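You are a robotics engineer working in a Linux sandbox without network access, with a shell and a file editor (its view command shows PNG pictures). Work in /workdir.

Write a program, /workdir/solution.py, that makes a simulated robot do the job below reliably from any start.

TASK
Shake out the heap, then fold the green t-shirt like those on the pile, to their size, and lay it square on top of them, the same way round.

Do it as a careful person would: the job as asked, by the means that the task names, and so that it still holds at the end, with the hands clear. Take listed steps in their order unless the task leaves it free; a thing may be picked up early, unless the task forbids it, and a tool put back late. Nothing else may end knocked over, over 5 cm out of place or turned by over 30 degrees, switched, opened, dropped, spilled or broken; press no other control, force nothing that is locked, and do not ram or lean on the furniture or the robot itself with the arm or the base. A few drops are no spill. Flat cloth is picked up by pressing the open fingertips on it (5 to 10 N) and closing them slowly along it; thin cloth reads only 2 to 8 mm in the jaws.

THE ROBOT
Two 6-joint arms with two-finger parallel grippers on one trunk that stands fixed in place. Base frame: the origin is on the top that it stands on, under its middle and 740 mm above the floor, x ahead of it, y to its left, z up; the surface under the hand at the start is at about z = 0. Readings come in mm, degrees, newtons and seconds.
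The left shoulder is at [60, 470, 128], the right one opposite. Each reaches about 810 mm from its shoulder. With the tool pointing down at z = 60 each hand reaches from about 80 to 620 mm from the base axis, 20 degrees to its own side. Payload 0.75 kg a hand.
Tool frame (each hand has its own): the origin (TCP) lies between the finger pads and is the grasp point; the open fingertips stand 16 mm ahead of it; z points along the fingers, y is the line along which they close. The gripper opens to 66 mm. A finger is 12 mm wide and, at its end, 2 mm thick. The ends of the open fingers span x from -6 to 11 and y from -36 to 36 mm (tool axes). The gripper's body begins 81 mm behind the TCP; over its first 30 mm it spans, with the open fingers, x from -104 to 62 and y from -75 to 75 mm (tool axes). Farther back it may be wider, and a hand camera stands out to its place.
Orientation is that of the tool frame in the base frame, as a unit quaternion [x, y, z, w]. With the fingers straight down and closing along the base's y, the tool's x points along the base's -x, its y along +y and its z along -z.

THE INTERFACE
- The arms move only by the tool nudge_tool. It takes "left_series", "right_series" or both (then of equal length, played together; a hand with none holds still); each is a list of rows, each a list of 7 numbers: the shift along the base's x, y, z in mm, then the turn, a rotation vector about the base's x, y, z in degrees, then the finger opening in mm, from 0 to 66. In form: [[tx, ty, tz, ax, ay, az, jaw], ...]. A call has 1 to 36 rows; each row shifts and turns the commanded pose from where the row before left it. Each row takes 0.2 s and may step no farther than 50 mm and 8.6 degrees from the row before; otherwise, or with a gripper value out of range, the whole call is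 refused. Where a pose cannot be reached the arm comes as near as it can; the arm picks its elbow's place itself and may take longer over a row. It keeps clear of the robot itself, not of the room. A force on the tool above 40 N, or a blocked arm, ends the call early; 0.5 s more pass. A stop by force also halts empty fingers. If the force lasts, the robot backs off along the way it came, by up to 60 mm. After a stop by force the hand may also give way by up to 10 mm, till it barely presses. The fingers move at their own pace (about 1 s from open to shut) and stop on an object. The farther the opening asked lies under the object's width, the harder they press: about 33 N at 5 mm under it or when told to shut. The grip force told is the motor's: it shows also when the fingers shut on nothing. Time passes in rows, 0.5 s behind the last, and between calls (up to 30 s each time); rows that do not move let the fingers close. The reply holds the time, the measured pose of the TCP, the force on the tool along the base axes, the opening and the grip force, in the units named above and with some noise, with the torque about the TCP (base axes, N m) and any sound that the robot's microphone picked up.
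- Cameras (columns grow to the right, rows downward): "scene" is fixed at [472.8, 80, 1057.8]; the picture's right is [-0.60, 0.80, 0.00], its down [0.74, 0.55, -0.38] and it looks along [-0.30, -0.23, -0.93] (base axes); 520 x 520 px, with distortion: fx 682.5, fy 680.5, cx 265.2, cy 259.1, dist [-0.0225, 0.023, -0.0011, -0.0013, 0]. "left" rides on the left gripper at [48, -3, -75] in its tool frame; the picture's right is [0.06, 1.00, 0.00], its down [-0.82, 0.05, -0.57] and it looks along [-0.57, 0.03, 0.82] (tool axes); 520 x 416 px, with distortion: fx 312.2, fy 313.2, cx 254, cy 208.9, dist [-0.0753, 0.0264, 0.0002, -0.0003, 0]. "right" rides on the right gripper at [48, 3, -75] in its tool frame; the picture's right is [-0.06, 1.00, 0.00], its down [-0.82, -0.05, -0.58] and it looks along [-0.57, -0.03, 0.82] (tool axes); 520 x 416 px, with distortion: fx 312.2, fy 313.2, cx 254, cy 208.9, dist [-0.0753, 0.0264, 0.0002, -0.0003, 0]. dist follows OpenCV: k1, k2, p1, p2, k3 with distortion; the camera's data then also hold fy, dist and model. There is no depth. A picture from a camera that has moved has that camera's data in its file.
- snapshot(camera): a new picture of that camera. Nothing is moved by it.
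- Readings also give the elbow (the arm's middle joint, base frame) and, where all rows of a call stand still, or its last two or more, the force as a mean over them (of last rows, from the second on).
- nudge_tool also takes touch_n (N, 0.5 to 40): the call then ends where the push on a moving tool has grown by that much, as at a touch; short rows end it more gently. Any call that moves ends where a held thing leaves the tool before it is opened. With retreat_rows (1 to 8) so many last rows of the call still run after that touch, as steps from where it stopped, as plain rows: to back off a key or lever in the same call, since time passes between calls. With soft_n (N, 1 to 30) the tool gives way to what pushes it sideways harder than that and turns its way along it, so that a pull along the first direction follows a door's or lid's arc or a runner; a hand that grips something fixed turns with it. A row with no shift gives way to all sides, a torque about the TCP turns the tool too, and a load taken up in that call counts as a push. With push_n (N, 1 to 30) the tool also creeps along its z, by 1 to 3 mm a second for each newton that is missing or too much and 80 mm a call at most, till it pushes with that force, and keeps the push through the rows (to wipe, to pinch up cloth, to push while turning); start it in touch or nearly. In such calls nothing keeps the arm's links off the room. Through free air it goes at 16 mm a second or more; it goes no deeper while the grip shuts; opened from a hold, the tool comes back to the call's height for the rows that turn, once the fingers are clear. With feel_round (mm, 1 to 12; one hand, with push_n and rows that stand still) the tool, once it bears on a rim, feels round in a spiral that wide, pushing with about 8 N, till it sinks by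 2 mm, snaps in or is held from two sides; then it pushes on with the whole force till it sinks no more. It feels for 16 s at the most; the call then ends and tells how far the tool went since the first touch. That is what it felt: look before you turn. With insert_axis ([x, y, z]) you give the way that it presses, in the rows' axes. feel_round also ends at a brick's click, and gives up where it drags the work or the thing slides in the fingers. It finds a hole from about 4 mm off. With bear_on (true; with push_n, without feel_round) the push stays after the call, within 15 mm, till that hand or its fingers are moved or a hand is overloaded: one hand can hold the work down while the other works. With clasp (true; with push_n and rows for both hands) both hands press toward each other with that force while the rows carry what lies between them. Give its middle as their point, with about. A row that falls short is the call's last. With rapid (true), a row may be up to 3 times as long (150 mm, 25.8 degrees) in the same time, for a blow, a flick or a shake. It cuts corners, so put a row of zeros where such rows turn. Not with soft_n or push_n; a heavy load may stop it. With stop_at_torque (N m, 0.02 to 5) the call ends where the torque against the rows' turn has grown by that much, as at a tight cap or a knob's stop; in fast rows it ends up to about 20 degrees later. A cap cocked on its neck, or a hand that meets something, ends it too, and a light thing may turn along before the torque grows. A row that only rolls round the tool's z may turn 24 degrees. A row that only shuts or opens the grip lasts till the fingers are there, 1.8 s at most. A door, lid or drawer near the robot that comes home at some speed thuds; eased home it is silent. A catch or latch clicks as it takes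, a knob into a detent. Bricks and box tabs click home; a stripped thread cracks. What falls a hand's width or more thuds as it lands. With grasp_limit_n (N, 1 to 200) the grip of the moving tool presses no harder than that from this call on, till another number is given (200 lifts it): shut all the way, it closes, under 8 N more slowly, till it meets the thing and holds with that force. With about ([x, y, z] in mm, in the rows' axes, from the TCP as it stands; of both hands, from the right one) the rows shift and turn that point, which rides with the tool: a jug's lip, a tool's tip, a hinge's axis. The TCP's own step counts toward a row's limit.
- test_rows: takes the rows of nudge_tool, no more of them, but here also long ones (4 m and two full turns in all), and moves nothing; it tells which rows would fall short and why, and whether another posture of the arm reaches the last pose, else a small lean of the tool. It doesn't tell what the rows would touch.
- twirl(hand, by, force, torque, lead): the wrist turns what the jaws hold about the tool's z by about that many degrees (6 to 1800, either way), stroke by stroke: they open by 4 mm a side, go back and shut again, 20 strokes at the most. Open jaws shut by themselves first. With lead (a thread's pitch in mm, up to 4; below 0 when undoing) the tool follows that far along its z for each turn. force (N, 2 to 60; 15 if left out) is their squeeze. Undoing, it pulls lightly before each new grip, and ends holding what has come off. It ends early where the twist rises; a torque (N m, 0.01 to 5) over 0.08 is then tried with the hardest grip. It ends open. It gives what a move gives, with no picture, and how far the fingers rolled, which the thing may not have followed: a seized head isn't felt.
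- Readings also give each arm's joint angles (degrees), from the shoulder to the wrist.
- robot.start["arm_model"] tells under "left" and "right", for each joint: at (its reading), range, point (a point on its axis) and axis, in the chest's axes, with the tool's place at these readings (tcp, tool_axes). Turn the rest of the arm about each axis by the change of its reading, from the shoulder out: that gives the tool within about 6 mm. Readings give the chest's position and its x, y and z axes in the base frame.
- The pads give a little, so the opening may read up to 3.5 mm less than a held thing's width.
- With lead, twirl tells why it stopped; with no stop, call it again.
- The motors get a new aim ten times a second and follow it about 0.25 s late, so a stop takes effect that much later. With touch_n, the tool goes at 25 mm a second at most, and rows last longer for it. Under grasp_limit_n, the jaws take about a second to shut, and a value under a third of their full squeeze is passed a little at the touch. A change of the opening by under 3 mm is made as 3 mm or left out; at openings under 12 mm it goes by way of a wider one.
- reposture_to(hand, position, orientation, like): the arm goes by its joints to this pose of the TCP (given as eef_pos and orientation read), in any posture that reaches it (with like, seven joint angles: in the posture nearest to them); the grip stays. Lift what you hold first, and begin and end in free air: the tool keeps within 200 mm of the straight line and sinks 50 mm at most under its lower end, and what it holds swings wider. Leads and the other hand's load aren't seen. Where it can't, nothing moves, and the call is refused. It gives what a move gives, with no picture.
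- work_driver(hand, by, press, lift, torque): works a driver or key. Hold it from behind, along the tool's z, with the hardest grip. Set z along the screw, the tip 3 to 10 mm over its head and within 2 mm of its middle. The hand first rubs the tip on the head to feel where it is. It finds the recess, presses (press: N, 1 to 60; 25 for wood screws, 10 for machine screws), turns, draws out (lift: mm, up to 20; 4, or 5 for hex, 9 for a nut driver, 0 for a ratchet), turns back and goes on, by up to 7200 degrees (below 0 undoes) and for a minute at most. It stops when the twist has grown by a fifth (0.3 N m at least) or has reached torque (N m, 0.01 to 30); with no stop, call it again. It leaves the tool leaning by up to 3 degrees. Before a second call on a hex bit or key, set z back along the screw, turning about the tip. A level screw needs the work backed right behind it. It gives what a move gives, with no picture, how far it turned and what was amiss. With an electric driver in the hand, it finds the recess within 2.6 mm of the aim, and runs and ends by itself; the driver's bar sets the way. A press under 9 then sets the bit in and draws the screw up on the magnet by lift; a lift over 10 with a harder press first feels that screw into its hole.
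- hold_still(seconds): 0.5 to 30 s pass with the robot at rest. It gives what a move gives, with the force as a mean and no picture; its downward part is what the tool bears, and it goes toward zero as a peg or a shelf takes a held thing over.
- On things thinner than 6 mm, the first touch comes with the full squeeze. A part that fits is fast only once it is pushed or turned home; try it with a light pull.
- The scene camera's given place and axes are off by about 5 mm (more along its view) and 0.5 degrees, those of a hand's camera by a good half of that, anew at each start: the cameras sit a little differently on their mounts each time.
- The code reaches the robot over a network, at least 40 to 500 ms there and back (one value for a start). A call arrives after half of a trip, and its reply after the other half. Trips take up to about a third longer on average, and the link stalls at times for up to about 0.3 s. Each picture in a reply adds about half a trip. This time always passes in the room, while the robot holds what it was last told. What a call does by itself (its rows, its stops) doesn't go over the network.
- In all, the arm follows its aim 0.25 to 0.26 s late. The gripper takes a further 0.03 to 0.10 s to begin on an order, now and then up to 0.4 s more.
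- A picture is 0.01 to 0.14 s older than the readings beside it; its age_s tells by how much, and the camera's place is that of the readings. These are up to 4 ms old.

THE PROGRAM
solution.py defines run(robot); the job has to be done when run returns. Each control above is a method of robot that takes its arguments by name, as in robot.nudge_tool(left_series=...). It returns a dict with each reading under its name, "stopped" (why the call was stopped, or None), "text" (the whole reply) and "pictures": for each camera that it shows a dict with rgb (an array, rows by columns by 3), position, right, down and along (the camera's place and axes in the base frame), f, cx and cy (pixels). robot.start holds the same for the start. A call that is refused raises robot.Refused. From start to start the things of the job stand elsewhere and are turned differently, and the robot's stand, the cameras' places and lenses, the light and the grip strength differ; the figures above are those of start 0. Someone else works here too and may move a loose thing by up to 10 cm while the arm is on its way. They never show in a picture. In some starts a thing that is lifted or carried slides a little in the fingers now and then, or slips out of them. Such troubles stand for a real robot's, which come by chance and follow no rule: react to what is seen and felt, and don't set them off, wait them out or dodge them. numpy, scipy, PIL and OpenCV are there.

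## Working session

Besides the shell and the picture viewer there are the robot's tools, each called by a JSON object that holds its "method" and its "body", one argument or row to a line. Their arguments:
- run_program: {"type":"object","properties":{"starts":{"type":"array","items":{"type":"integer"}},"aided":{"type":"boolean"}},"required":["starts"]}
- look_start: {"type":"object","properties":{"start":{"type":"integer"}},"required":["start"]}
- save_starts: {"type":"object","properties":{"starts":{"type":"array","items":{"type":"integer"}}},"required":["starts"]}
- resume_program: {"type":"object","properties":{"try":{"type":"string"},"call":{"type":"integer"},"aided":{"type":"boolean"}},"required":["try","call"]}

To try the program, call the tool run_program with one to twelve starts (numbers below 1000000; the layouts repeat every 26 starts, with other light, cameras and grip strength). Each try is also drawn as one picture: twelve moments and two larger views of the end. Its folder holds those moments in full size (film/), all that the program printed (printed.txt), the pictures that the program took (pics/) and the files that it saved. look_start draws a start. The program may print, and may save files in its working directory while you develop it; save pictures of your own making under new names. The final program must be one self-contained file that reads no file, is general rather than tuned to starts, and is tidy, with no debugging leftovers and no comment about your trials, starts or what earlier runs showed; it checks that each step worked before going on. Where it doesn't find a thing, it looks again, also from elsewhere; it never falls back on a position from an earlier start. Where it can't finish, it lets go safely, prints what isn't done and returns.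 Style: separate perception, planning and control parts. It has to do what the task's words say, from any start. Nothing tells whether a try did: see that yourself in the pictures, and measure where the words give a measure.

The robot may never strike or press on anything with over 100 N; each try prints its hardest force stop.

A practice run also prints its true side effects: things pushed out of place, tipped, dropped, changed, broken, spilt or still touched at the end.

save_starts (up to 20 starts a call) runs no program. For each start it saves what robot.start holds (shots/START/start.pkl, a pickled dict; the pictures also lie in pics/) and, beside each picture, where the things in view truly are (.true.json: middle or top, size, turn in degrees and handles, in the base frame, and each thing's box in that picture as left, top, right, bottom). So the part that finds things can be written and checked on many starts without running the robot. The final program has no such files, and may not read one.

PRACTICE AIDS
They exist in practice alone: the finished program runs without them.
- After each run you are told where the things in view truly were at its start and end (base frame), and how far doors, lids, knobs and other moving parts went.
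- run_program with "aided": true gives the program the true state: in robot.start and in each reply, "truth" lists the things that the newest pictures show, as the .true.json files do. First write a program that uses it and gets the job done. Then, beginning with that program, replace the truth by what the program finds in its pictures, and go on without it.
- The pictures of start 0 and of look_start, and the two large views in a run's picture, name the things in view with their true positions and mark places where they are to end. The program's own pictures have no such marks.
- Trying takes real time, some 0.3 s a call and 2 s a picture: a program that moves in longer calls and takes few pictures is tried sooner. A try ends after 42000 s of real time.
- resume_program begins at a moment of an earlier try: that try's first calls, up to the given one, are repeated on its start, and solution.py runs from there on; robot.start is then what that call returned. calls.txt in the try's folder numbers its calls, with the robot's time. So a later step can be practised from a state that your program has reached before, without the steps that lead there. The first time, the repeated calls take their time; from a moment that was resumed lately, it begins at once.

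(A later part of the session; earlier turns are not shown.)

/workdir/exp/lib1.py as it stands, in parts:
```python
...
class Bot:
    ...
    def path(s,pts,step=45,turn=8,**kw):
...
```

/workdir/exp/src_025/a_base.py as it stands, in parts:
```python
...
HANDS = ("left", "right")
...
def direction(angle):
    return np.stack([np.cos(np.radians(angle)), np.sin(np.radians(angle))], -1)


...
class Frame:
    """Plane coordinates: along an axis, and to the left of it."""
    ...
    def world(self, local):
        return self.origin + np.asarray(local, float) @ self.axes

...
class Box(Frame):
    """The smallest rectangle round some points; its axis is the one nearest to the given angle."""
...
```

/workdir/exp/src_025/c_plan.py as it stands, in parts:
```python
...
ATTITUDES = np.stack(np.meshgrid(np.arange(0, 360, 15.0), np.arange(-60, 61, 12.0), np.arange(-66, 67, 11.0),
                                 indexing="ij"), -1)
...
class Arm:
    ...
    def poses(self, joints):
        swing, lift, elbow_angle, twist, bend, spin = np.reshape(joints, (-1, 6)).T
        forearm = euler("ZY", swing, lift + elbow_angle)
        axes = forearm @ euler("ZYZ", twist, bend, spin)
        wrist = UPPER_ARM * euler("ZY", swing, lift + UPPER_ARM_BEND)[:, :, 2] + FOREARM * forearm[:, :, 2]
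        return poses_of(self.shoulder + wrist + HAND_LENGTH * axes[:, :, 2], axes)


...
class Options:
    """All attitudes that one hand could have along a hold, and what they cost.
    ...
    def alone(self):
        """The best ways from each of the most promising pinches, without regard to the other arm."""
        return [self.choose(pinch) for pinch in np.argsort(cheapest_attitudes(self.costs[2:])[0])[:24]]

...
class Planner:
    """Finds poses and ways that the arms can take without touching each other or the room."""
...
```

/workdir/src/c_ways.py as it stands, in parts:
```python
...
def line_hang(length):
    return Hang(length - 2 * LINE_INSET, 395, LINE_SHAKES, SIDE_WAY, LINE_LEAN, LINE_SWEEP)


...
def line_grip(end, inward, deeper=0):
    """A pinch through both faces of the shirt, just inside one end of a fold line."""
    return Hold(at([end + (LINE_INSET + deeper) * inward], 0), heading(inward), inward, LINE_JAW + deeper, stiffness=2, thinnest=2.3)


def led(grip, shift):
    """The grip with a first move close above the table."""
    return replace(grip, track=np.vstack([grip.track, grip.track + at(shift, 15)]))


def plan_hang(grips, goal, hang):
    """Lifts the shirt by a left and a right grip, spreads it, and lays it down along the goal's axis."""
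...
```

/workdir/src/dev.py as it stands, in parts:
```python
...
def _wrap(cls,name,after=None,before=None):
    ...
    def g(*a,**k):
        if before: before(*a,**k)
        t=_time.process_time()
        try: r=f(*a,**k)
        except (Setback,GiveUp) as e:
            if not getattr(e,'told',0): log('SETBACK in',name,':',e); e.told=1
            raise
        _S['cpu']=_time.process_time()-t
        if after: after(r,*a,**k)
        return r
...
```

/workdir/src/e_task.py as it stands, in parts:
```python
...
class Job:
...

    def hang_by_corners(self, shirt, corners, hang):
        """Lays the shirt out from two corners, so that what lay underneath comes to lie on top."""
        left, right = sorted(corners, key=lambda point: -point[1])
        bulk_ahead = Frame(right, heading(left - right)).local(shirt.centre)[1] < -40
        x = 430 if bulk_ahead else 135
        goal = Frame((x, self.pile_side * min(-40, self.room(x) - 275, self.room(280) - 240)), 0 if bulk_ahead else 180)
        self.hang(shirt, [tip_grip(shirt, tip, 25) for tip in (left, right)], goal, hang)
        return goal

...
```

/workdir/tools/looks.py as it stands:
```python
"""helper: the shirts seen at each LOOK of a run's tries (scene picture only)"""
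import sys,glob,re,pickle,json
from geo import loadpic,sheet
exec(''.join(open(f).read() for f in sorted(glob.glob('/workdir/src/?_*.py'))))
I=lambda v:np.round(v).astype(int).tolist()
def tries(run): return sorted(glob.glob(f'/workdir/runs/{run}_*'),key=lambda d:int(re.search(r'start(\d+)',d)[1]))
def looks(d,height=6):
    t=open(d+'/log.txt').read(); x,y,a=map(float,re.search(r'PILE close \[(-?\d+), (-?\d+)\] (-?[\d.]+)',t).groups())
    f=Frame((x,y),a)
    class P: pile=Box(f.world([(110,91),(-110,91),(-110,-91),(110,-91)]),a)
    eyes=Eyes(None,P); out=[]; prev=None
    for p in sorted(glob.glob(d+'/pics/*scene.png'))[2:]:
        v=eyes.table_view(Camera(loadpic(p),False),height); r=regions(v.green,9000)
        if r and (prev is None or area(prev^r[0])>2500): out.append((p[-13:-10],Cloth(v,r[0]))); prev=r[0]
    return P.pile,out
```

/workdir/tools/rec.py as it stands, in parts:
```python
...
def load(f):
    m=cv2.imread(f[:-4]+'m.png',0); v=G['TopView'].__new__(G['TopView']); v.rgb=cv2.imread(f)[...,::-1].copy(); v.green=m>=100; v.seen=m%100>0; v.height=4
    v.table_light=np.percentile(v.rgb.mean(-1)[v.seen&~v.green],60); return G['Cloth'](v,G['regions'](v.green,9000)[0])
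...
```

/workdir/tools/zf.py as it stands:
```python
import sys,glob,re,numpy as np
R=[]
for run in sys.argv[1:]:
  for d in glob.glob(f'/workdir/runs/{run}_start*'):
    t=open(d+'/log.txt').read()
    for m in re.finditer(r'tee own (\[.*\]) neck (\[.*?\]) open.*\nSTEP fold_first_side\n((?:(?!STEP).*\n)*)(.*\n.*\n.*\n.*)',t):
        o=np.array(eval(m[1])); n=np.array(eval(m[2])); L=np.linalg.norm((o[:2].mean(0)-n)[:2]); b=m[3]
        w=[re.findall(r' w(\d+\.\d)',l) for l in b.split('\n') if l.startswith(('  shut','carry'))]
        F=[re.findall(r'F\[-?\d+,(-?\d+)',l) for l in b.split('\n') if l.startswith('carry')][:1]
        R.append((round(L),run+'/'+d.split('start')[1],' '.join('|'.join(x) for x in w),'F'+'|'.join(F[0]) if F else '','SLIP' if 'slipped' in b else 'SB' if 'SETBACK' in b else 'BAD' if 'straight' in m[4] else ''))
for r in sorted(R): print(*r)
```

View /workdir/view/b.png

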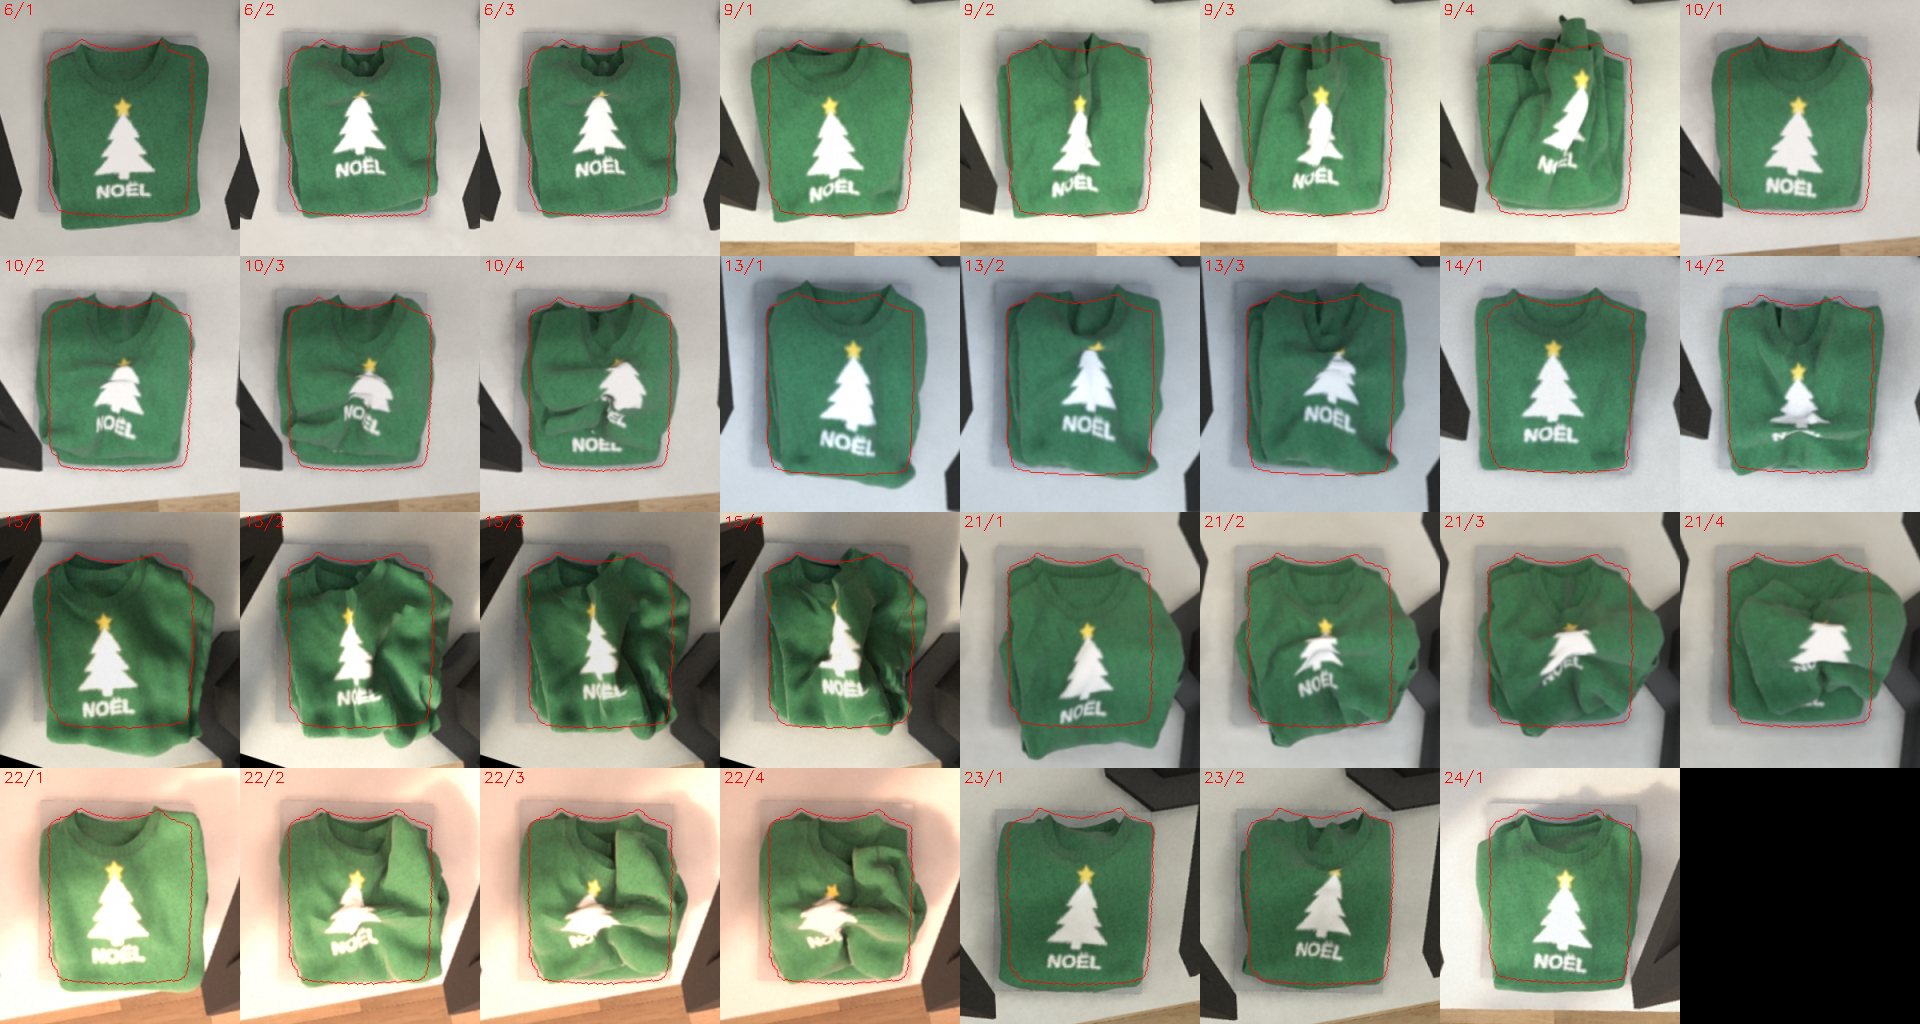

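```bash
cd /workdir/runs
for s in 15 21; do echo == $s; awk '/STEP stack/{f=1} /STEP square_up/{f=0} f' 026_start$s/log.txt | grep -v "blocked\|settle\|press" | cut -c1-230 | tail -34; done
```

```text
== 15
STEP stack
PILE #67 ([176, -254], -4.6, [220, 182], 'star', [25, 0], 138) true ([167, -267], -4.0)
PILE close [170, -266] -4.6 true ([167, -267], -4.0)
LOOK #71 centre [272, 84] area 77884 print 3744 star [288, -48] diag 452
     tee own [[307, 316, 2], [238, 272, 1], [260, -22, 3], [246, -11, 8]] neck [272, -111, 2] open 0.54 top 31.0 corners [[190, -101], [365, -99], [363, 313], [178, 295]] sides [396, 175, 412, 186]
     WIDTHS [178, 186, 186, 186, 200]
CROSS [270, 100] 90.6 [59, -44] box [433, 200] star [-148, -16]
PLAN_STACKING ([270, 100], 90.6, 0) [59, -44] ([170, -266], -4.6, [220, 182])
  plan cost inf cpu 0.0
  plan cost 61.5 cpu 2.3 ('l', [314, 101, 1, 0, -33], [75, -210, 85, 24, -57]) ('r', [211, 99, 1, 0, 11], [66, -320, 85, 48, 13])
PLAN_STACKING ([270, 100], 90.6, 0) [59, -44] ([170, -266], -4.6, [220, 182])
  plan cost inf cpu 0.0
  plan cost 61.5 cpu 2.1 ('l', [314, 101, 1, 0, -33], [75, -210, 85, 24, -57]) ('r', [211, 99, 1, 0, 11], [66, -320, 85, 48, 13])
  offset #74 [339, 101] [6, -7] exp [9, -16] agree 0.99 [272, -111, 2]
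  offset #75 [186, 99] [9, -10] exp [4, -10] agree 1.00 [272, -111, 2]
  shut #78 t163.8 w1578 | l [310,107,12] c[312,107,12,1,0,-33] F[4,-3,12] w7.6 | r [201,114,2] c[201,110,13,1,0,11] F[0,6,12] w6.1
carry #79 t169.7 w1728 | l [273,-228,277] c[280,-227,296,85,-48,-57] F[-4,13,-4] w6.8 | r [270,-332,287] c[271,-337,289,85,24,35] F[1,0,2] w5.0
     HANG [[-62, -84, 159], [50, -85, 140], [57, 68, 118], [-33, 65, 99]] own [[-13, 26, 93], [-25, -39, 143], [-17, -32, 142], [1, -15, 169]] neck [[-3, 12, 91]]
carry #81 t170.8 w1751 | l [279,-225,271] c[283,-225,290,85,-36,-57] F[-5,14,-5] w6.8 | r [269,-336,263] c[269,-341,265,85,24,35] F[3,1,2] w5.0
     HANG [[-62, -83, 133], [25, -87, 125], [49, 75, 107], [-35, 77, 91]] own [[-24, 36, 87], [-17, -41, 119], [-7, -36, 118], [0, 5, 155]] neck [[-6, 24, 82]]
carry #83 t171.8 w1773 | l [260,-226,255] c[265,-225,266,85,-24,-57] F[0,-2,2] w6.8 | r [254,-336,239] c[252,-340,242,85,24,35] F[5,0,2] w5.0
     HANG [[-66, -79, 110], [23, -83, 121], [35, 77, 179], [-48, 75, 76]] own [[-40, 35, 72], [-22, -39, 96], [-12, -35, 94], [-5, 10, 135]] neck [[-12, 26, 63]]
carry #85 t172.9 w1798 | l [242,-225,211] c[246,-222,235,85,-12,-57] F[2,-10,1] w6.8 | r [232,-334,217] c[230,-337,219,85,24,35] F[4,-1,1] w5.0
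     HANG [[-62, -86, 88], [43, -78, 66], [59, 76, 62], [-35, 76, 75]] own [[-13, 29, 53], [-23, -42, 73], [-13, -36, 72], [3, -3, 93]] neck [[15, 30, 51]]
carry #87 t173.9 w1828 | l [217,-218,180] c[212,-219,212,85,0,-57] F[5,-13,0] w6.8 | r [199,-330,182] c[198,-334,183,85,24,35] F[2,0,1] w5.0
     HANG [[-67, -58, 64], [58, -99, 50], [92, 65, 62], [-14, 92, 179]] own [[12, 29, 55], [1, -47, 51], [20, -49, 58], [20, -8, 65]] neck [[42, 33, 51]]
carry #89 t175.8 w1883 | l [109,-210,94] c[105,-214,119,85,24,-57] F[2,-9,-2] w6.8 | r [100,-322,82] c[100,-326,83,85,48,24] F[1,0,1] w5.0
     HANG [[-20, -74, 75], [151, -91, 52], [160, 109, 42], [-17, 90, 70]] own [[111, 34, 59], [71, -54, 54], [101, -52, 56], [95, -8, 62]] neck [[169, 30, 53]]
carry #91 t176.6 w1906 | l [90,-212,88] c[87,-215,101,85,24,-57] F[1,-4,2] w6.8 | r [82,-322,69] c[81,-326,69,85,48,24] F[3,0,-1] w5.0
     HANG [[-19, -71, 59], [154, -94, 55], [163, 109, 46], [-22, 84, 74]] own [[114, 37, 63], [77, -53, 55], [112, -53, 52], [98, -6, 63]] neck [[175, 28, 53]]
let_go #94 t179.4 w1975 | l [74,-196,142] c[71,-199,174,85,24,-57] F[2,-4,-3] w18.7 | r [63,-337,139] c[65,-339,142,85,60,13] F[-2,0,-4] w17.3
== 21
STEP stack
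PILE #71 ([24, -234], 8.1, [218, 182], 'star', [28, 0], 0) true ([53, -236], 9.0)
PILE close [34, -237] 8.1 true ([53, -236], 9.0)
LOOK #75 centre [257, 95] area 76392 print 4660 star [266, -47] diag 458
     tee own [[307, 307, 2], [184, 289, 2], [273, -10, 9], [262, -8, 15]] neck [271, -119, 2] open 0.53 top 29.0 corners [[187, -112], [359, -113], [367, 303], [164, 290]] sides [403, 172, 416, 203]
     WIDTHS [194, 182, 176, 176, 172]
CROSS [258, 99] 90.0 [55, -45] box [434, 204] star [-146, -8]
PLAN_STACKING ([258, 99], 90.0, 0) [55, -45] ([34, -237], 8.1, [218, 182])
  plan cost 69352.1 cpu 2.0 ('l', [203, 99, -180, 0, -44], [-55, -309, -157, 48, 49]) ('r', [303, 99, 15, 0, 22], [-70, -202, 113, 0, -1])
  plan cost 218.1 cpu 2.2 ('l', [303, 99, -180, 0, 44], [-70, -202, -112, -48, 43]) ('r', [203, 99, 0, 0, 22], [-55, -309, 98, -12, -9])
PLAN_STACKING ([258, 99], 90.0, 0) [55, -45] ([34, -237], 8.1, [218, 182])
  plan cost 69352.1 cpu 1.9 ('l', [203, 99, -180, 0, -44], [-55, -309, -157, 48, 49]) ('r', [303, 99, 15, 0, 22], [-70, -202, 113, 0, -1])
  plan cost 218.1 cpu 2.2 ('l', [303, 99, -180, 0, 44], [-70, -202, -112, -48, 43]) ('r', [203, 99, 0, 0, 22], [-55, -309, 98, -12, -9])
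  offset #78 [328, 99] [-24, 3] exp [-9, 3] agree 0.99 [271, -119, 2]
  offset #79 [178, 99] [0, -4] exp [-8, -3] agree 0.98 [271, -119, 2]
  shut #82 t214.4 w2396 | l [329,99,5] c[332,96,11,-180,0,44] F[6,-3,12] w7.4 | r [202,106,6] c[201,104,12,0,0,22] F[-1,-9,9] w7.6
carry #83 t221.3 w2524 | l [130,-173,280] c[133,-173,291,-82,-24,57] F[0,-1,2] w6.5 | r [149,-277,285] c[148,-280,292,98,48,46] F[3,2,2] w6.8
     HANG [[-86, -53, 125], [20, -102, 104], [16, 76, 85], [-49, 98, 108]] own [[-21, 62, 89], [-67, -63, 116], [-11, -12, 146], [-3, -7, 147]] neck [[10, -12, 64]]
carry #85 t223.4 w2562 | l [131,-173,266] c[133,-173,277,-82,-36,57] F[0,-1,3] w6.5 | r [144,-281,266] c[145,-283,273,98,60,46] F[0,1,2] w6.7
     HANG [[-97, -58, 114], [10, -98, 85], [10, 83, 267], [-60, 104, 102]] own [[-33, 67, 81], [-78, -65, 104], [-15, -12, 130], [-9, -7, 131]] neck [[0, -5, 51]]
carry #87 t225.4 w2597 | l [114,-174,242] c[117,-176,253,-82,-48,57] F[0,-2,2] w6.5 | r [130,-284,241] c[131,-284,250,98,60,35] F[-4,-2,-2] w6.7
     HANG [[-96, -75, 93], [10, -103, 69], [14, 83, 51], [-62, 106, 86]] own [[-33, 73, 64], [-76, -79, 83], [-19, -16, 107], [-14, -12, 108]] neck [[16, -3, 52]]
carry #89 t227.3 w2635 | l [103,-178,218] c[98,-179,229,-82,-60,57] F[1,-1,2] w6.5 | r [110,-285,220] c[111,-286,227,98,60,24] F[-2,-2,0] w6.7
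     HANG [[-87, -97, 74], [27, -104, 58], [19, 87, 51], [-70, 101, 70]] own [[-31, 74, 51], [-67, -95, 64], [-22, -23, 84], [-18, -18, 86]] neck [[32, -1, 51]]
carry #91 t229.8 w2687 | l [60,-184,184] c[57,-184,194,-82,-60,57] F[0,0,3] w6.5 | r [77,-292,184] c[79,-290,190,113,48,12] F[-3,-3,-1] w6.7
     HANG [[-45, 104, 81], [-57, -98, 53], [69, -92, 48], [48, 101, 53]] own [[14, 77, 51], [-39, -90, 43], [-3, -22, 64], [-3, -16, 66]] neck [[72, -4, 51]]
carry #93 t233.0 w2773 | l [-34,-194,82] c[-38,-197,95,-97,-48,45] F[0,8,2] w6.5 | r [-18,-300,86] c[-18,-302,91,128,12,-12] F[-1,5,1] w6.7
     HANG [[-21, 77, 55], [17, -107, 71], [160, -97, 49], [141, 98, 54]] own [[107, 71, 51], [52, -94, 44], [88, -26, 62], [86, -21, 62]] neck [[168, -7, 51]]
carry #95 t235.4 w2861 | l [-48,-202,74] c[-60,-203,84,-97,-48,34] F[1,10,2] w6.5 | r [-40,-305,71] c[-40,-308,77,113,0,-10] F[0,3,1] w6.5
     HANG [[-9, 82, 52], [23, -97, 62], [179, -84, 51], [164, 94, 60]] own [[119, 81, 51], [75, -85, 44], [106, -14, 64], [103, -9, 63]] neck [[184, 6, 51]]
let_go #98 t240.7 w2994 | l [-73,-189,126] c[-72,-190,157,-112,-60,54] F[1,-11,-3] w18.4 | r [-44,-323,138] c[-47,-323,150,83,-24,1] F[1,1,-4] w18.5
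```

```bash
cd /workdir/runs; for s in 2 6 8 9 10 13 14 15 21 22 23 24; do echo "== $s"; grep -E "STEP|strain|SETBACK|WIDTHS" 026_start$s/log.txt | sed 's/STEP //; s/ *strain /s/; s/SETBACK in /!/; s/ *WIDTHS/W/; s/: the fingers caught a layer too many//; s/hang_by_/h_/' | tr '\n' ' ' | cut -c1-900; echo; done; cd ../tools; python zf.py 026
```

```text
== 2
h_sleeves fold_first_side !take : the shirt lies out of reach recover fold_first_side !take : the shirt lies out of reach recover fold_first_side !take : the shirt lies out of reach recover fold_first_side !take : the shirt lies out of reach recover fold_first_side !take : the shirt lies out of reach recover fold_first_side !take : the shirt lies out of reach recover 

== 6
h_sleeves h_sleeves fold_first_side s-3 s52 !trial_pull  recover h_sleeves fold_first_side s-0 s7 fold_second_side W [254, 246, 234, 300, 294] stack W [190, 172, 166, 162, 162] push_pile W [190, 172, 166, 162, 162] push_pile W [190, 172, 166, 162, 162] square_up !square_up : the shirt does not lie neatly on the pile recover take_off_pile drag_by_corner push_pile 

== 8
h_sleeves fold_first_side s0 s5 fold_second_side W [242, 254, 260, 340, 258] stack W [190, 190, 192, 196, 200] !carry : a pose was out of reach recover drag_by_corner h_sleeves fold_first_side s17 s96 !trial_pull  recover h_sleeves 

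== 9
h_sleeves fold_first_side s-1 s67 !trial_pull  recover h_sleeves h_sleeves fold_first_side s2 s22 fold_second_side W [246, 242, 242, 304, 296] stack W [176, 170, 160, 162, 166] square_up !square_up : the shirt does not lie neatly on the pile recover take_off_pile 

== 10
h_sleeves fold_first_side s-0 s111 !trial_pull  recover h_sleeves !play : stopped in row 1 (right hand): the force on the tool passed its limit at 54 N (the readings are from after the stop); the commanded pose is now the measured one recover h_sleeves fold_first_side s0 s4 fold_second_side W [234, 242, 232, 292, 274] stack W [182, 172, 166, 164, 166] push_pile W [182, 172, 164, 164, 166] square_up !square_up : the shirt does not lie neatly on the pile recover take_off_pile push_pile 

== 13
h_sleeves fold_first_side s-5 s85 !trial_pull  recover h_sleeves fold_first_side s-2 s65 !trial_pull  recover h_sleeves h_sleeves fold_first_side s0 s41 !trial_pull  recover h_sleeves h_sleeves fold_first_side s2 s7 fold_second_side W [248, 244, 240, 294, 282] stack W [190, 176, 166, 166, 170] push_pile W [190, 176, 166, 166, 170] square_up !square_up : the shirt does not lie neatly on the pile recover take_off_pile push_pile 

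== 14
h_sleeves fold_first_side s-1 s6 fold_second_side W [249, 253, 251, 315, 277] stack W [191, 183, 179, 177, 180] push_pile W [191, 183, 179, 177, 179] square_up push_pile 

== 15
h_sleeves fold_first_side s0 s2 fold_second_side W [242, 240, 244, 314, 276] stack W [178, 186, 186, 186, 200] square_up 

== 21
h_sleeves h_sleeves fold_first_side s10 s7 fold_second_side W [264, 252, 250, 302, 288] stack W [194, 182, 176, 176, 172] square_up !square_up : the shirt does not lie neatly on the pile recover take_off_pile 

== 22
h_sleeves fold_first_side s-1 s6 fold_second_side W [276, 266, 252, 302, 296] stack W [200, 190, 182, 174, 170] push_pile W [200, 190, 182, 174, 172] push_pile W [200, 190, 182, 174, 172] square_up push_pile 

== 23
h_sleeves fold_first_side s-1 s14 fold_second_side W [248, 244, 242, 310, 284] stack W [189, 185, 176, 175, 176] square_up 

== 24
h_sleeves h_sleeves h_sleeves fold_first_side s9 s11 fold_second_side W [240, 240, 240, 316, 268] stack W [170, 162, 166, 170, 174] square_up 

174 026/10 3.0|6.2 3.0|5.3 F14|-1 SB
174 026/13 3.2|3.2 3.2|3.2 F10|-6 SB
177 026/2   SB
177 026/2   SB
177 026/2   SB
177 026/9 3.2|6.4 3.0|3.6 2.8|3.4 2.8|3.4 F10|-1 
183 026/8 3.8|7.2 3.6|6.7 F2|10 SB
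185 026/21 3.4|2.9 3.2|2.7 3.2|2.5 3.2|2.5 F4|-8 
187 026/24 3.7|4.1 3.6|3.6 3.6|3.5 3.6|3.6 F8|-6 
189 026/13 3.8|3.8 3.8|3.8 F8|-4 SB
190 026/22 3.6|3.9 3.6|3.6 3.4|3.6 3.4|3.6 F8|-4 
198 026/13 3.8|4.3 3.5|4.1 F5|-3 SB
205 026/13 2.9|4.1 2.9|3.8 2.9|3.8 2.9|3.8 F7|-8 
209 026/10 3.7|3.9 3.7|3.9 3.7|3.9 3.7|3.9 F8|-7 
210 026/14 3.8|3.5 3.6|3.4 3.8|3.4 3.6|3.4 F7|-5 
213 026/23 3.4|3.7 3.2|3.4 3.2|3.2 3.2|3.2 F6|0 
218 026/9 3.0|5.2 2.8|5.0 F3|0 SB
219 026/6 3.4|4.5 3.2|4.3 F2|-7 SB
220 026/8 3.1|3.6 3.1|3.6 2.9|3.4 2.9|3.4 F2|-10 
226 026/6 3.8|4.5 3.6|4.0 3.6|3.9 3.6|3.9 F-8|-3 
280 026/15 4.3|3.2 4.3|3.2 3.6|3.2 3.6|3.2 F2|7 
```

```bash
cd /workdir/tools; cat lk.py; python lk.py 6 0.9 026 1: 13 9; grep -B12 -A3 "SETBACK in trial" ../runs/026_start13/log.txt | grep -E "shut|carry|strain|press" | cut -c1-200
```

```text
"""lk.py N scale run first starts: the saved map views of the shirt, with grips"""
import sys,glob,os,cv2,numpy as np
from geo import sheet
ims=[]; sl=slice(*[int(x) if x else None for x in sys.argv[4].split(':')])
for st in sys.argv[5:]:
    for f in sorted(glob.glob(f'/workdir/runs/{sys.argv[3]}_start{st}/look_???.png'))[sl]:
        g=f[:-4]+'g.png'; im=cv2.imread(g if os.path.exists(g) else f)
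        B=int(st)%26 in(1,7,8,15,19,21); im=im[170:510,70:360] if B else im[50:390,70:360]
        im=cv2.resize(np.ascontiguousarray(im.transpose(1,0,2)[::-1,::-1]),None,fx=float(sys.argv[2]),fy=float(sys.argv[2]),interpolation=cv2.INTER_AREA); im=cv2.convertScaleAbs(im,alpha=1.3)
        cv2.putText(im,st+' '+f[-7:-4],(3,14),0,.5,(0,0,255),1); ims.append(im)
cv2.imwrite('/workdir/view/a.png',sheet(ims,int(sys.argv[1])))
press #38 t64.6 w860 | l [278,20,-1] c[280,21,9,3,0,-22] F[0,2,5] w47.6 | r [155,21,9] c[162,18,10,-2,0,11] F[-2,2,11] w40.0
  shut #39 t66.8 w940 | l [278,19,-2] c[280,21,9,3,0,-22] F[1,0,6] w3.2 | r [159,21,8] c[162,18,10,-2,0,11] F[-1,4,9] w3.2
     strain -5
carry #40 t68.5 w987 | l [365,-12,-1] c[416,13,13,3,-12,-11] F[-20,10,4] w3.2 | r [195,6,9] c[159,19,21,-2,0,11] F[10,-6,0] w3.2
     strain 85
press #72 t129.7 w1633 | l [309,23,0] c[311,22,10,1,0,-11] F[2,0,10] w48.4 | r [158,0,10] c[165,-5,10,-2,0,11] F[-1,4,9] w40.0
  shut #73 t135.3 w1776 | l [308,21,-1] c[311,22,10,1,0,-11] F[0,2,10] w3.8 | r [162,-1,8] c[165,-5,10,-2,0,11] F[-1,2,10] w3.8
     strain -2
carry #74 t136.8 w1816 | l [375,17,2] c[418,37,14,1,0,0] F[-16,8,1] w3.8 | r [183,-8,12] c[163,-2,21,-2,0,11] F[7,-4,1] w3.8
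     strain 65
press #122 t231.2 w2676 | l [310,26,0] c[311,25,10,1,0,-11] F[2,-2,9] w48.4 | r [148,5,10] c[148,6,10,-1,0,11] F[-1,0,9] w40.0
  shut #123 t236.8 w2798 | l [310,24,-1] c[311,25,10,1,0,-11] F[0,2,8] w3.8 | r [149,5,9] c[148,6,10,-1,0,11] F[-1,-2,9] w4.3
     strain 0
carry #124 t238.3 w2831 | l [382,18,1] c[408,29,14,1,-12,-11] F[-13,5,0] w3.5 | r [165,-3,10] c[149,6,21,-1,0,11] F[4,-3,1] w4.1
     strain 41
```

View /workdir/view/a.png

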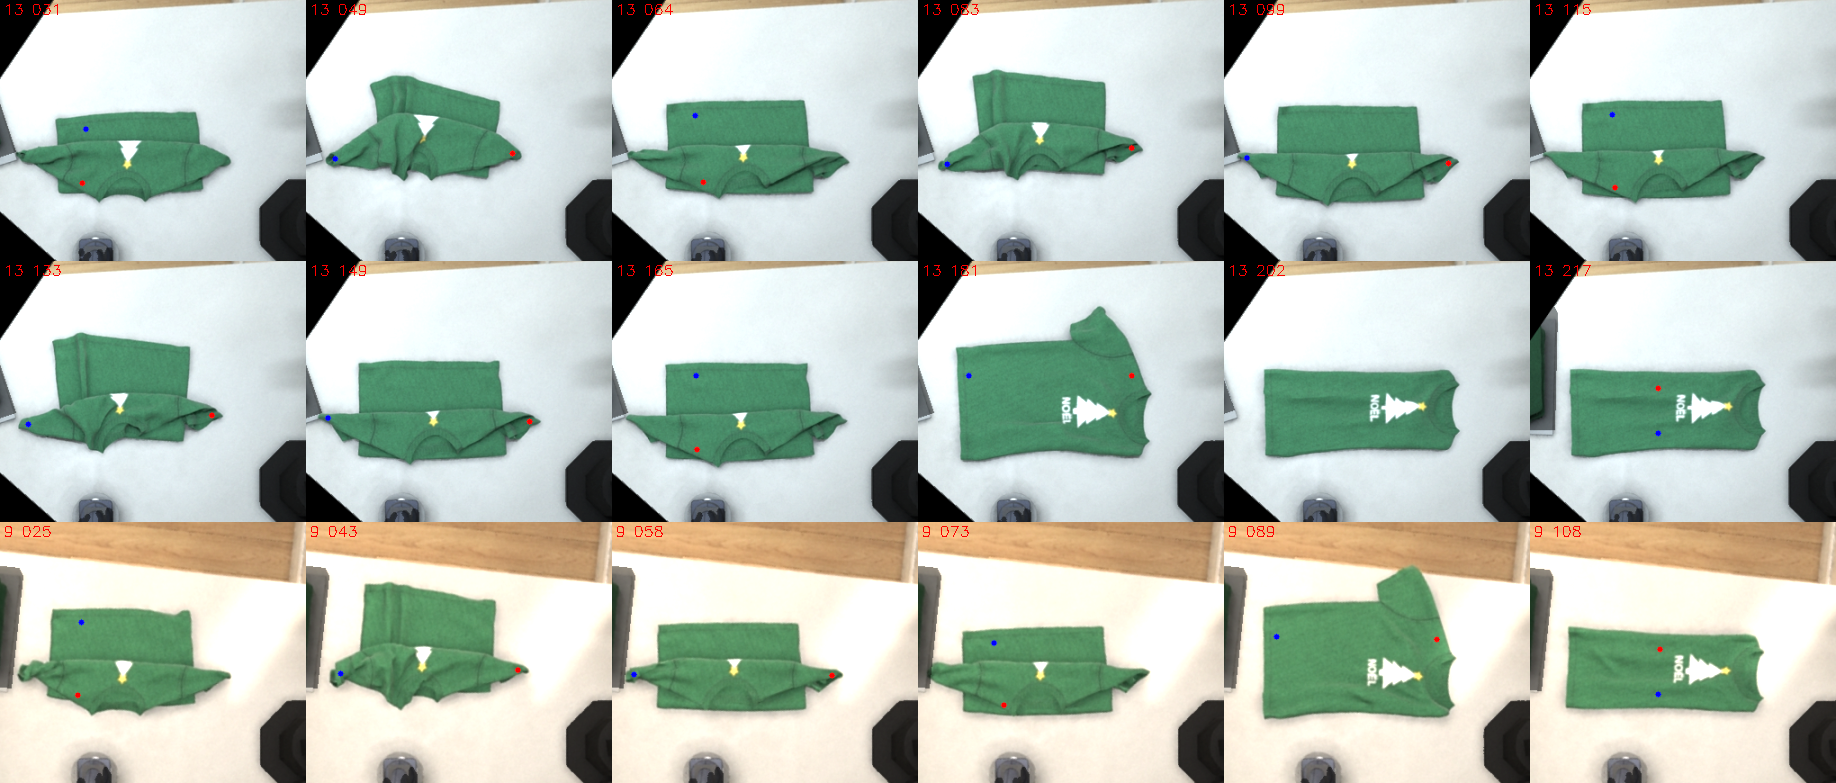

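```bash
cd /workdir/runs; echo == 8; awk '/STEP stack/{f=1} /STEP drag/{f=0} f' 026_start8/log.txt | grep -v "blocked\|settle\|press\|HANG" | cut -c1-250 | uniq | head -42; echo == 2; awk '/STEP fold_first/{f++} f==1' 026_start2/log.txt | cut -c1-200 | head -12; grep -m1 "PILE close" 026_start2/log.txt;  echo == 10; grep -B9 -A3 "force on the tool passed" 026_start10/log.txt | cut -c1-220 | head -16
```

```text
== 8
STEP stack
PILE #54 ([23, -187], 3.2, [216, 180], 'star', [28, -1], 0) true ([32, -204], 8.0)
PILE close [25, -205] 3.2 true ([32, -204], 8.0)
LOOK #58 centre [262, 105] area 81140 print 4016 star [286, -29] diag 457
     tee own [[305, 330, 2], [214, 304, 2], [269, -5, 7], [229, -4, 7]] neck [283, -96, 2] open 0.56 top 27.0 corners [[158, 314], [169, -80], [363, -86], [356, 329]] sides [199, 394, 194, 415]
     WIDTHS [190, 190, 192, 196, 200]
CROSS [260, 114] 92.2 [56, -50] box [436, 201] star [-144, -21]
PLAN_STACKING ([260, 114], 92.2, 0) [56, -50] ([25, -205], 3.2, [216, 180])
  plan cost 26969.5 cpu 2.1 ('l', [204, 112, -178, 0, -33], [-68, -270, -12, -60, 27]) ('r', [310, 116, 32, 0, 22], [-75, -156, 123, 0, 1])
  plan cost 142.5 cpu 2.0 ('l', [310, 116, -178, 0, 22], [-75, -156, -102, -48, 23]) ('r', [204, 112, -178, 0, -22], [-68, -270, -87, 24, -46])
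PLAN_STACKING ([260, 114], 92.2, 0) [56, -50] ([25, -205], 3.2, [216, 180])
  plan cost 26969.5 cpu 2.0 ('l', [204, 112, -178, 0, -33], [-68, -270, -12, -60, 27]) ('r', [310, 116, 32, 0, 22], [-75, -156, 123, 0, 1])
  plan cost 142.5 cpu 2.0 ('l', [310, 116, -178, 0, 22], [-75, -156, -102, -48, 23]) ('r', [204, 112, -178, 0, -22], [-68, -270, -87, 24, -46])
  offset #61 [335, 117] [4, -4] exp [4, -2] agree 0.99 [283, -96, 2]
  offset #62 [179, 111] [-3, -2] exp [2, -4] agree 1.00 [283, -96, 2]
  shut #66 t159.8 w1995 | l [306,116,9] c[305,117,12,-178,0,22] F[4,-2,9] w6.5 | r [205,117,5] c[205,115,12,-178,0,-22] F[-1,-4,8] w5.3
carry #67 t166.2 w2149 | l [131,-148,277] c[130,-145,294,-87,0,46] F[2,-7,1] w4.8 | r [138,-257,287] c[136,-259,291,-117,48,1] F[0,0,1] w5.0
carry #69 t167.9 w2184 | l [125,-146,265] c[126,-143,287,-87,-12,46] F[1,-9,4] w4.8 | r [133,-258,264] c[132,-260,270,-102,60,-1] F[-2,4,1] w4.8
carry #71 t169.2 w2210 | l [115,-146,242] c[113,-143,267,-87,-12,46] F[1,-10,1] w4.8 | r [120,-261,245] c[117,-262,248,-102,60,-1] F[-1,2,2] w4.8
carry #73 t170.8 w2248 | l [88,-147,227] c[90,-144,246,-87,-24,46] F[1,-7,1] w4.8 | r [95,-260,215] c[95,-261,221,-102,60,-12] F[-3,3,0] w4.8
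carry #75 t172.3 w2294 | l [63,-147,198] c[60,-147,206,-87,-36,46] F[0,-1,2] w4.6 | r [66,-263,186] c[65,-264,188,-102,60,-23] F[0,0,3] w4.8
     ! right hand out of reach, approached as far as the arm can: row 7 (row 7: the arm would meet the robot's body; short by 14.0 mm and 7.0 degrees)
carry #77 t174.8 w2359 | l [-34,-152,86] c[-34,-152,86,-100,-48,34] F[0,1,2] w4.6 | r [-18,-269,94] c[-18,-269,94,-87,43,-39] F[-4,4,-1] w4.8
     ! right hand out of reach, approached as far as the arm can: row 1 (row 1: the arm would meet the robot's body; short by 13.0 mm and 7.0 degrees)
     ! right hand out of reach, approached as far as the arm can: row 1 (row 1: the arm would meet the robot's body; short by 12.0 mm and 7.0 degrees)
     ! right hand out of reach, approached as far as the arm can: row 1 (row 1: the arm would meet the robot's body; short by 13.0 mm and 7.0 degrees)
     ! right hand out of reach, approached as far as the arm can: row 1 (row 1: the arm would meet the robot's body; short by 12.0 mm and 7.0 degrees)
     ! right hand out of reach, approached as far as the arm can: row 1 (row 1: the arm would meet the robot's body; short by 13.0 mm and 7.0 degrees)
SETBACK in carry : a pose was out of reach
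STEP recover
     ! right hand out of reach, approached as far as the arm can: row 1 (row 1: the arm would meet the robot's body; short by 25.0 mm and 0.0 degrees)
  plan cost 33.7 cpu 0.8 ('l', [260, 100, -60, 0, 11], [260, 410, -60, -12, 11])
carry #92 t196.8 w3032 | l [247,-133,476] c[260,-121,500,-60,-60,66] F[0,-1,-4] w4.6
shake #93 t199.8 w3083 | l [242,-126,492] c[260,-121,500,-60,-60,66] F[-4,9,-8] w4.6 | r [328,-440,212] c[330,-440,220,6,0,0] F[-2,0,-4] w65.8
carry #94 t205.6 w3175 | l [243,410,24] c[260,410,15,-60,-12,11] F[1,0,4] w4.3
let_go #96 t208.3 w3217 | l [225,416,88] c[246,414,85,-60,-12,11] F[0,-2,-4] w16.3
LOOK #99 centre [243, 296] area 37748 print 0 star None diag 297
     tee own [[202, 251, 2], [221, 158, 10], [305, 178, 10], [198, 290, 20]] neck [242, 240, 2] open 0.26 top 52.0 corners [[169, 375], [221, 158], [322, 176], [252, 444]] sides [108, 223, 103, 277]
== 2
STEP fold_first_side
PLAN_HANG ([142, -95], 180.0, 0)
  plan cost 20025.8 cpu 2.3 ('l', [306, 20, 2, 0, 11], [124, 88, 75, 0, -22]) ('r', [188, 16, -1, 0, 11], [124, -278, 75, -36, 0])
  plan cost 20042.3 cpu 2.2 ('l', [306, 20, 2, 0, 11], [149, 88, 75, 0, -22]) ('r', [188, 16, -1, 0, 11], [149, -278, 90, 24, 22])
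  plan cost 20043.6 cpu 2.1 ('l', [306, 20, 2, 0, 11], [99, 88, 75, 12, -22]) ('r', [188, 16, -1, 0, 11], [99, -278, 75, -24, 0])
SETBACK in take : the shirt lies out of reach
STEP recover
LOOK #26 centre [246, -84] area 60492 print 1404 star [220, -85] diag 480
     tee own [[336, -214, 2], [324, 85, 2], [228, 145, 8], [227, -307, 19]] neck [153, -71, 9] open 0.43 top 40.0 corners [[233, -323], [324, 85], [210, 145], [220, -320]] sides [13, 418, 129, 465]
PILE close [301, 260] 173.0 true ([293, 265], 174.0)
== 10
     tee own [[361, -236, 2], [373, 68, 11], [249, 124, 8], [266, -270, 15]] neck [218, -44, 5] open 0.41 top 45.0 corners [[378, 61], [248, 138], [197, -218], [361, -236]] sides [297, 151, 360, 165]
STEP hang_by_sleeves
PLAN_HANG ([225, -60], 180.0, 0)
  plan cost 14.7 cpu 1.9 ('l', [244, 107, -73, 0, 11], [225, 161, -90, 0, 11]) ('r', [247, -282, 99, 0, 0], [225, -281, 90, 24, 22])
  offset #45 [244, 107] [-8, 0] exp [-7, 3] agree 1.00 [218, -44, 5]
  offset #46 [247, -282] [-14, 0] exp [-13, -4] agree 0.92 [218, -44, 5]
settle #48 t87.9 w1409 | l [252,108,6] c[253,109,10,-73,0,11] F[-1,-1,2] w37.7 | r [214,-275,17] c[273,-294,10,99,0,0] F[2,3,1] w38.0
press #52 t91.9 w1478 | l [253,107,4] c[253,109,10,-73,0,11] F[-2,2,8] w37.7 | r [214,-276,0] c[273,-294,10,99,0,0] F[-4,-4,16] w37.5
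  shut #53 t93.5 w1508 | l [257,106,4] c[253,109,10,-73,0,11] F[1,1,10] w3.0 | r [215,-276,-1] c[273,-294,10,99,0,0] F[-2,-2,13] w0.0
     ! stopped in row 1 (right hand): the force on the tool passed its limit at 54 N (the readings are from after the stop); the commanded pose is now the measured one
SETBACK in play : stopped in row 1 (right hand): the force on the tool passed its limit at 54 N (the readings are from after the stop); the commanded pose is now the measured one
STEP recover
LOOK #60 centre [282, -94] area 56912 print 1868 star [267, -93] diag 428
     tee own [[361, -236, 2], [373, 68, 11], [257, 127, 13], [266, -270, 15]] neck [218, -44, 5] open 0.4 top 44.0 corners [[378, 61], [256, 140], [197, -218], [361, -236]] sides [297, 145, 363, 165]
```

```bash
cd /workdir/runs; grep -B8 -A6 "SETBACK in trial" 026_start10/log.txt | cut -c1-220; sed -n 30,50p 026_start10/calls.txt | cut -c1-200; cat 02[1-6]_*/log.txt | grep "^     !" | sed 's/[0-9.]\+/N/g' | sort | uniq -c | sort -rn | cut -c1-220 | head -20
```

```text
  offset #28 [160, 0] [-14, -2] exp [-12, -8] agree 1.00 [134, -70, 3]
settle #29 t56.3 w860 | l [278,-9,7] c[280,-7,9,1,0,-22] F[1,-2,7] w47.6 | r [170,3,5] c[172,2,10,-33,0,11] F[0,1,4] w39.8
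press #31 t58.3 w921 | l [278,-9,6] c[280,-7,9,1,0,-22] F[2,-3,10] w47.4 | r [171,4,3] c[172,2,10,-33,0,11] F[0,1,10] w39.6
  shut #32 t60.1 w977 | l [278,-9,5] c[280,-7,9,1,0,-22] F[1,-2,9] w3.0 | r [173,5,3] c[172,2,10,-33,0,11] F[0,0,9] w6.2
     strain -0
carry #33 t62.5 w1072 | l [362,-47,7] c[429,-13,18,16,-12,-11] F[-24,14,5] w3.0 | r [221,-15,6] c[173,1,17,-33,0,11] F[15,-1,0] w5.3
     strain 111
     ! right hand out of reach, approached as far as the arm can: row 1 (row 1: the arm can't take that pose from this posture; short by 0.0 mm and 5.0 degrees)
SETBACK in trial_pull : the fingers caught a layer too many
STEP recover
LOOK #42 centre [282, -92] area 57616 print 1868 star [267, -93] diag 428
     tee own [[361, -236, 2], [373, 68, 11], [249, 124, 8], [266, -270, 15]] neck [218, -44, 5] open 0.41 top 45.0 corners [[378, 61], [248, 138], [197, -218], [361, -236]] sides [297, 151, 360, 165]
STEP hang_by_sleeves
PLAN_HANG ([225, -60], 180.0, 0)
  plan cost 14.7 cpu 1.9 ('l', [244, 107, -73, 0, 11], [225, 161, -90, 0, 11]) ('r', [247, -282, 99, 0, 0], [225, -281, 90, 24, 22])
30 57.3 s nudge_tool
31 58.3 s nudge_tool
32 60.1 s nudge_tool
33 62.5 s nudge_tool
34 63.5 s nudge_tool
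35 64.2 s nudge_tool
36 71.5 s nudge_tool
37 72.7 s nudge_tool
38 73.5 s nudge_tool
39 74.7 s nudge_tool
40 75.9 s nudge_tool
41 79.0 s nudge_tool
42 79.1 s snapshot
43 84.4 s nudge_tool
44 85.6 s nudge_tool
45 85.7 s snapshot
46 85.8 s snapshot
47 87.1 s nudge_tool
48 87.9 s nudge_tool
49 88.9 s nudge_tool
50 89.9 s nudge_tool
     40      ! left hand out of reach, approached as far as the arm can: row N (row N: joint N, N at its end (N is at the shoulder); short by N mm and N degrees)
     33      ! right hand out of reach, approached as far as the arm can: row N (row N: the arm would meet the robot's body; short by N mm and N degrees)
      8      ! left hand out of reach, approached as far as the arm can: row N (row N: joint N at its end (N is at the shoulder); short by N mm and N degrees)
      2      ! stopped in row N (left hand): the held thing left the tool; the commanded pose is now the measured one
      1      ! stopped in row N (right hand): the force on the tool passed its limit at N N (the readings are from after the stop); the commanded pose is now the measured one
      1      ! stopped in row N (left hand): the force on the tool passed its limit at N N (the readings are from after the stop); the commanded pose is now the measured one
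      1      ! right hand out of reach, approached as far as the arm can: row N (row N: the arm can't take that pose from this posture; short by N mm and N degrees)
      1      ! left hand out of reach, approached as far as the arm can: row N (row N: the arm would meet the robot's body; short by N mm and N degrees)
      1      ! left hand out of reach, approached as far as the arm can: row N (row N: the arm can't take that pose from this posture; short by N mm and N degrees)
```

```bash
cd /workdir/tools; cat ptest.py | head -30; cat make.py; cat ed.py; cat > /tmp/t2.py <<'E'
import sys,pickle; sys.path.insert(0,'/workdir/tools')
src=''.join(open('/workdir/src/'+f+'.py').read() for f in('a_base','b_see','c_plan','c_ways','d_move','e_task')); exec(src)
st=pickle.load(open('/workdir/shots/2/start.pkl','rb')); P=Planner(st)
P.pile=Box(Frame((301,260),173).world([(110,91),(-110,91),(-110,-91),(110,-91)]),173)
grips=[line_grip(np.array([334,21.]),direction(182),8),line_grip(np.array([168,16.]),direction(-1))]
pull=np.array([142,5.]); grips=[led(grips[0],pull),led(grips[1],0*pull)]
holds=plan_hang(grips,Frame((142,-95),180),line_hang(406))[0]
for h in HANDS:
    o=Options(P,h,holds[h]); print(h,np.round(o.costs.min(1),1)); w=o.alone(); print([(round(x.cost),np.round(ATTITUDES.reshape(-1,3)[x.pinch]).tolist()) for x in w[:8]]); print(np.round(w[0].poses[:8]))
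E
python /tmp/t2.py
```

```text
"""ptest.py starts: the stacking plan for the true pile of each start"""
from looks import *
import time
PILES={8:(32,-204,8)}
for k in range(46):
    for c in('scene','left','right'):
        for t in json.load(open(f'/workdir/shots/{k}/pics/000_{c}.true.json'))['things']:
            if t['name'].startswith('folded') and t['centre'][2]>30: PILES.setdefault(k%26,(*t['centre'][:2],wrap(t['yaw']+90)))
def job_for(st):
    class R: start=pickle.load(open(f'/workdir/shots/{st}/start.pkl','rb'))
    j=Job(R); x,y,a=PILES[st]; j.planner.pile=Box(Frame((x,y),a).world([(110,91),(-110,91),(-110,-91),(110,-91)]),a); return j
if __name__=='__main__':
  V=sys.argv[1]=='v'
  for st in map(int,sys.argv[1+V:]):
    j=job_for(st); s=j.pile_side
    fold=Frame((255-20*s,s*min(-95,j.room(260)-240+12*s)+7),90),np.array([48,-48])
    try: d,t=j.push_needed(fold)
    except Setback: print(st,'FAIL'); continue
    j.planner.pile=p=slid(j.planner.pile,d,t); c,w=min((j.planner.carry(h) for h in plan_stacking(*fold,p)),key=lambda r:r[0])
    print(st,I(PILES[st]),'fold',I(fold[0].origin),'push',I([d,t]),'cost %.0f'%c)
    for h in w: print('    ',h[0],*[tuple(I(np.r_[wrap(w[h][i,3]),w[h][i,4:]])) for i in ((2,4,7,10,13,16,18,20,22) if V else (2,7,15,21))])
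"""make.py final | make.py [start='python statements' ...] : builds solution.py (with logging unless final)"""
import sys,pickle,glob
src=''.join(open(f).read() for f in sorted(glob.glob('/workdir/src/?_*.py')))
if sys.argv[1:]!=['final']:
    K={}; R=None
    if sys.argv[1:2]==['resume']: R=sys.argv[2]; del sys.argv[1:]
    for a in sys.argv[1:]:
        s,v=a.split('=',1); p=pickle.load(open(f'/workdir/shots/{s}/start.pkl','rb'))['pictures']
        K[round(float(p['left']['f']*7+p['scene']['f']+3*p['scene']['position'][0]),1)]=v
    assert len(K)==len(sys.argv)-1
    src+=''.join(open(f).read() for f in glob.glob('/workdir/src/exp.py'))+open('/workdir/src/dev.py').read()+f'_KEYS={K!r}; _RESUME={R!r}\n'; print([int(a.split('=')[0]) for a in sys.argv[1:]])
open('/workdir/solution.py','w').write(src)
def sub(f,a,b):
    f='/workdir/src/'+f; s=open(f).read(); assert s.count(a)==1,(f,s.count(a),a[:60]); open(f,'w').write(s.replace(a,b))
def cut(f,a,b,new=''):
    f='/workdir/src/'+f; s=open(f).read(); i=s.index(a); j=s.index(b,i+1) if b else len(s); open(f,'w').write(s[:i]+new+s[j:])
left [0.  0.  0.  0.1 0.1 0.1 0.2 0.2 0.1 0.1 0.1 0.1 0.1 0.2 0.2 0.1 0.  0.
 0.  0.  0.  0.  0.1 0. ]
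[(8, [0.0, 0.0, 0.0]), (10, [0.0, 0.0, -11.0]), (9, [0.0, 0.0, 11.0]), (12, [15.0, 0.0, 0.0]), (14, [0.0, 0.0, -22.0]), (12, [0.0, 0.0, 22.0]), (15, [180.0, 0.0, 11.0]), (12, [15.0, 0.0, 11.0])]
[[ 294.   42.  130. -178.    0.    0.]
 [ 306.   20.   45. -178.    0.    0.]
 [ 306.   20.    0. -178.    0.    0.]
 [ 448.   25.   15. -178.   12.    0.]
 [ 448.   25.   49. -178.   12.    0.]
 [ 445.   32.   99. -171.   12.    0.]
 [ 435.   44.  148. -159.   12.    0.]
 [ 417.   56.  198. -145.   12.    0.]]
right [0.  0.  0.  0.  0.  0.  0.  0.  0.  0.1 0.1 0.  0.4 0.  0.  0.  0.  0.1
 0.2 0.3 0.4 0.2 0.2 0.4]
[(9, [0.0, 0.0, 11.0]), (9, [0.0, 0.0, 0.0]), (11, [0.0, 0.0, -11.0]), (12, [0.0, 0.0, 22.0]), (12, [345.0, 0.0, 11.0]), (12, [345.0, 0.0, 0.0]), (13, [0.0, 0.0, -22.0]), (12, [15.0, 0.0, 0.0])]
[[ 182.   -9.  130.   -1.    0.   11.]
 [ 188.   16.   45.   -1.    0.   11.]
 [ 188.   16.    0.   -1.    0.   11.]
 [ 188.   16.   15.   -1.    0.   11.]
 [ 188.   16.   49.   -1.    0.   11.]
 [ 186.  -10.   99.    6.    0.   11.]
 [ 187.  -54.  148.   19.    0.   11.]
 [ 194. -103.  198.   34.    0.   11.]]
```

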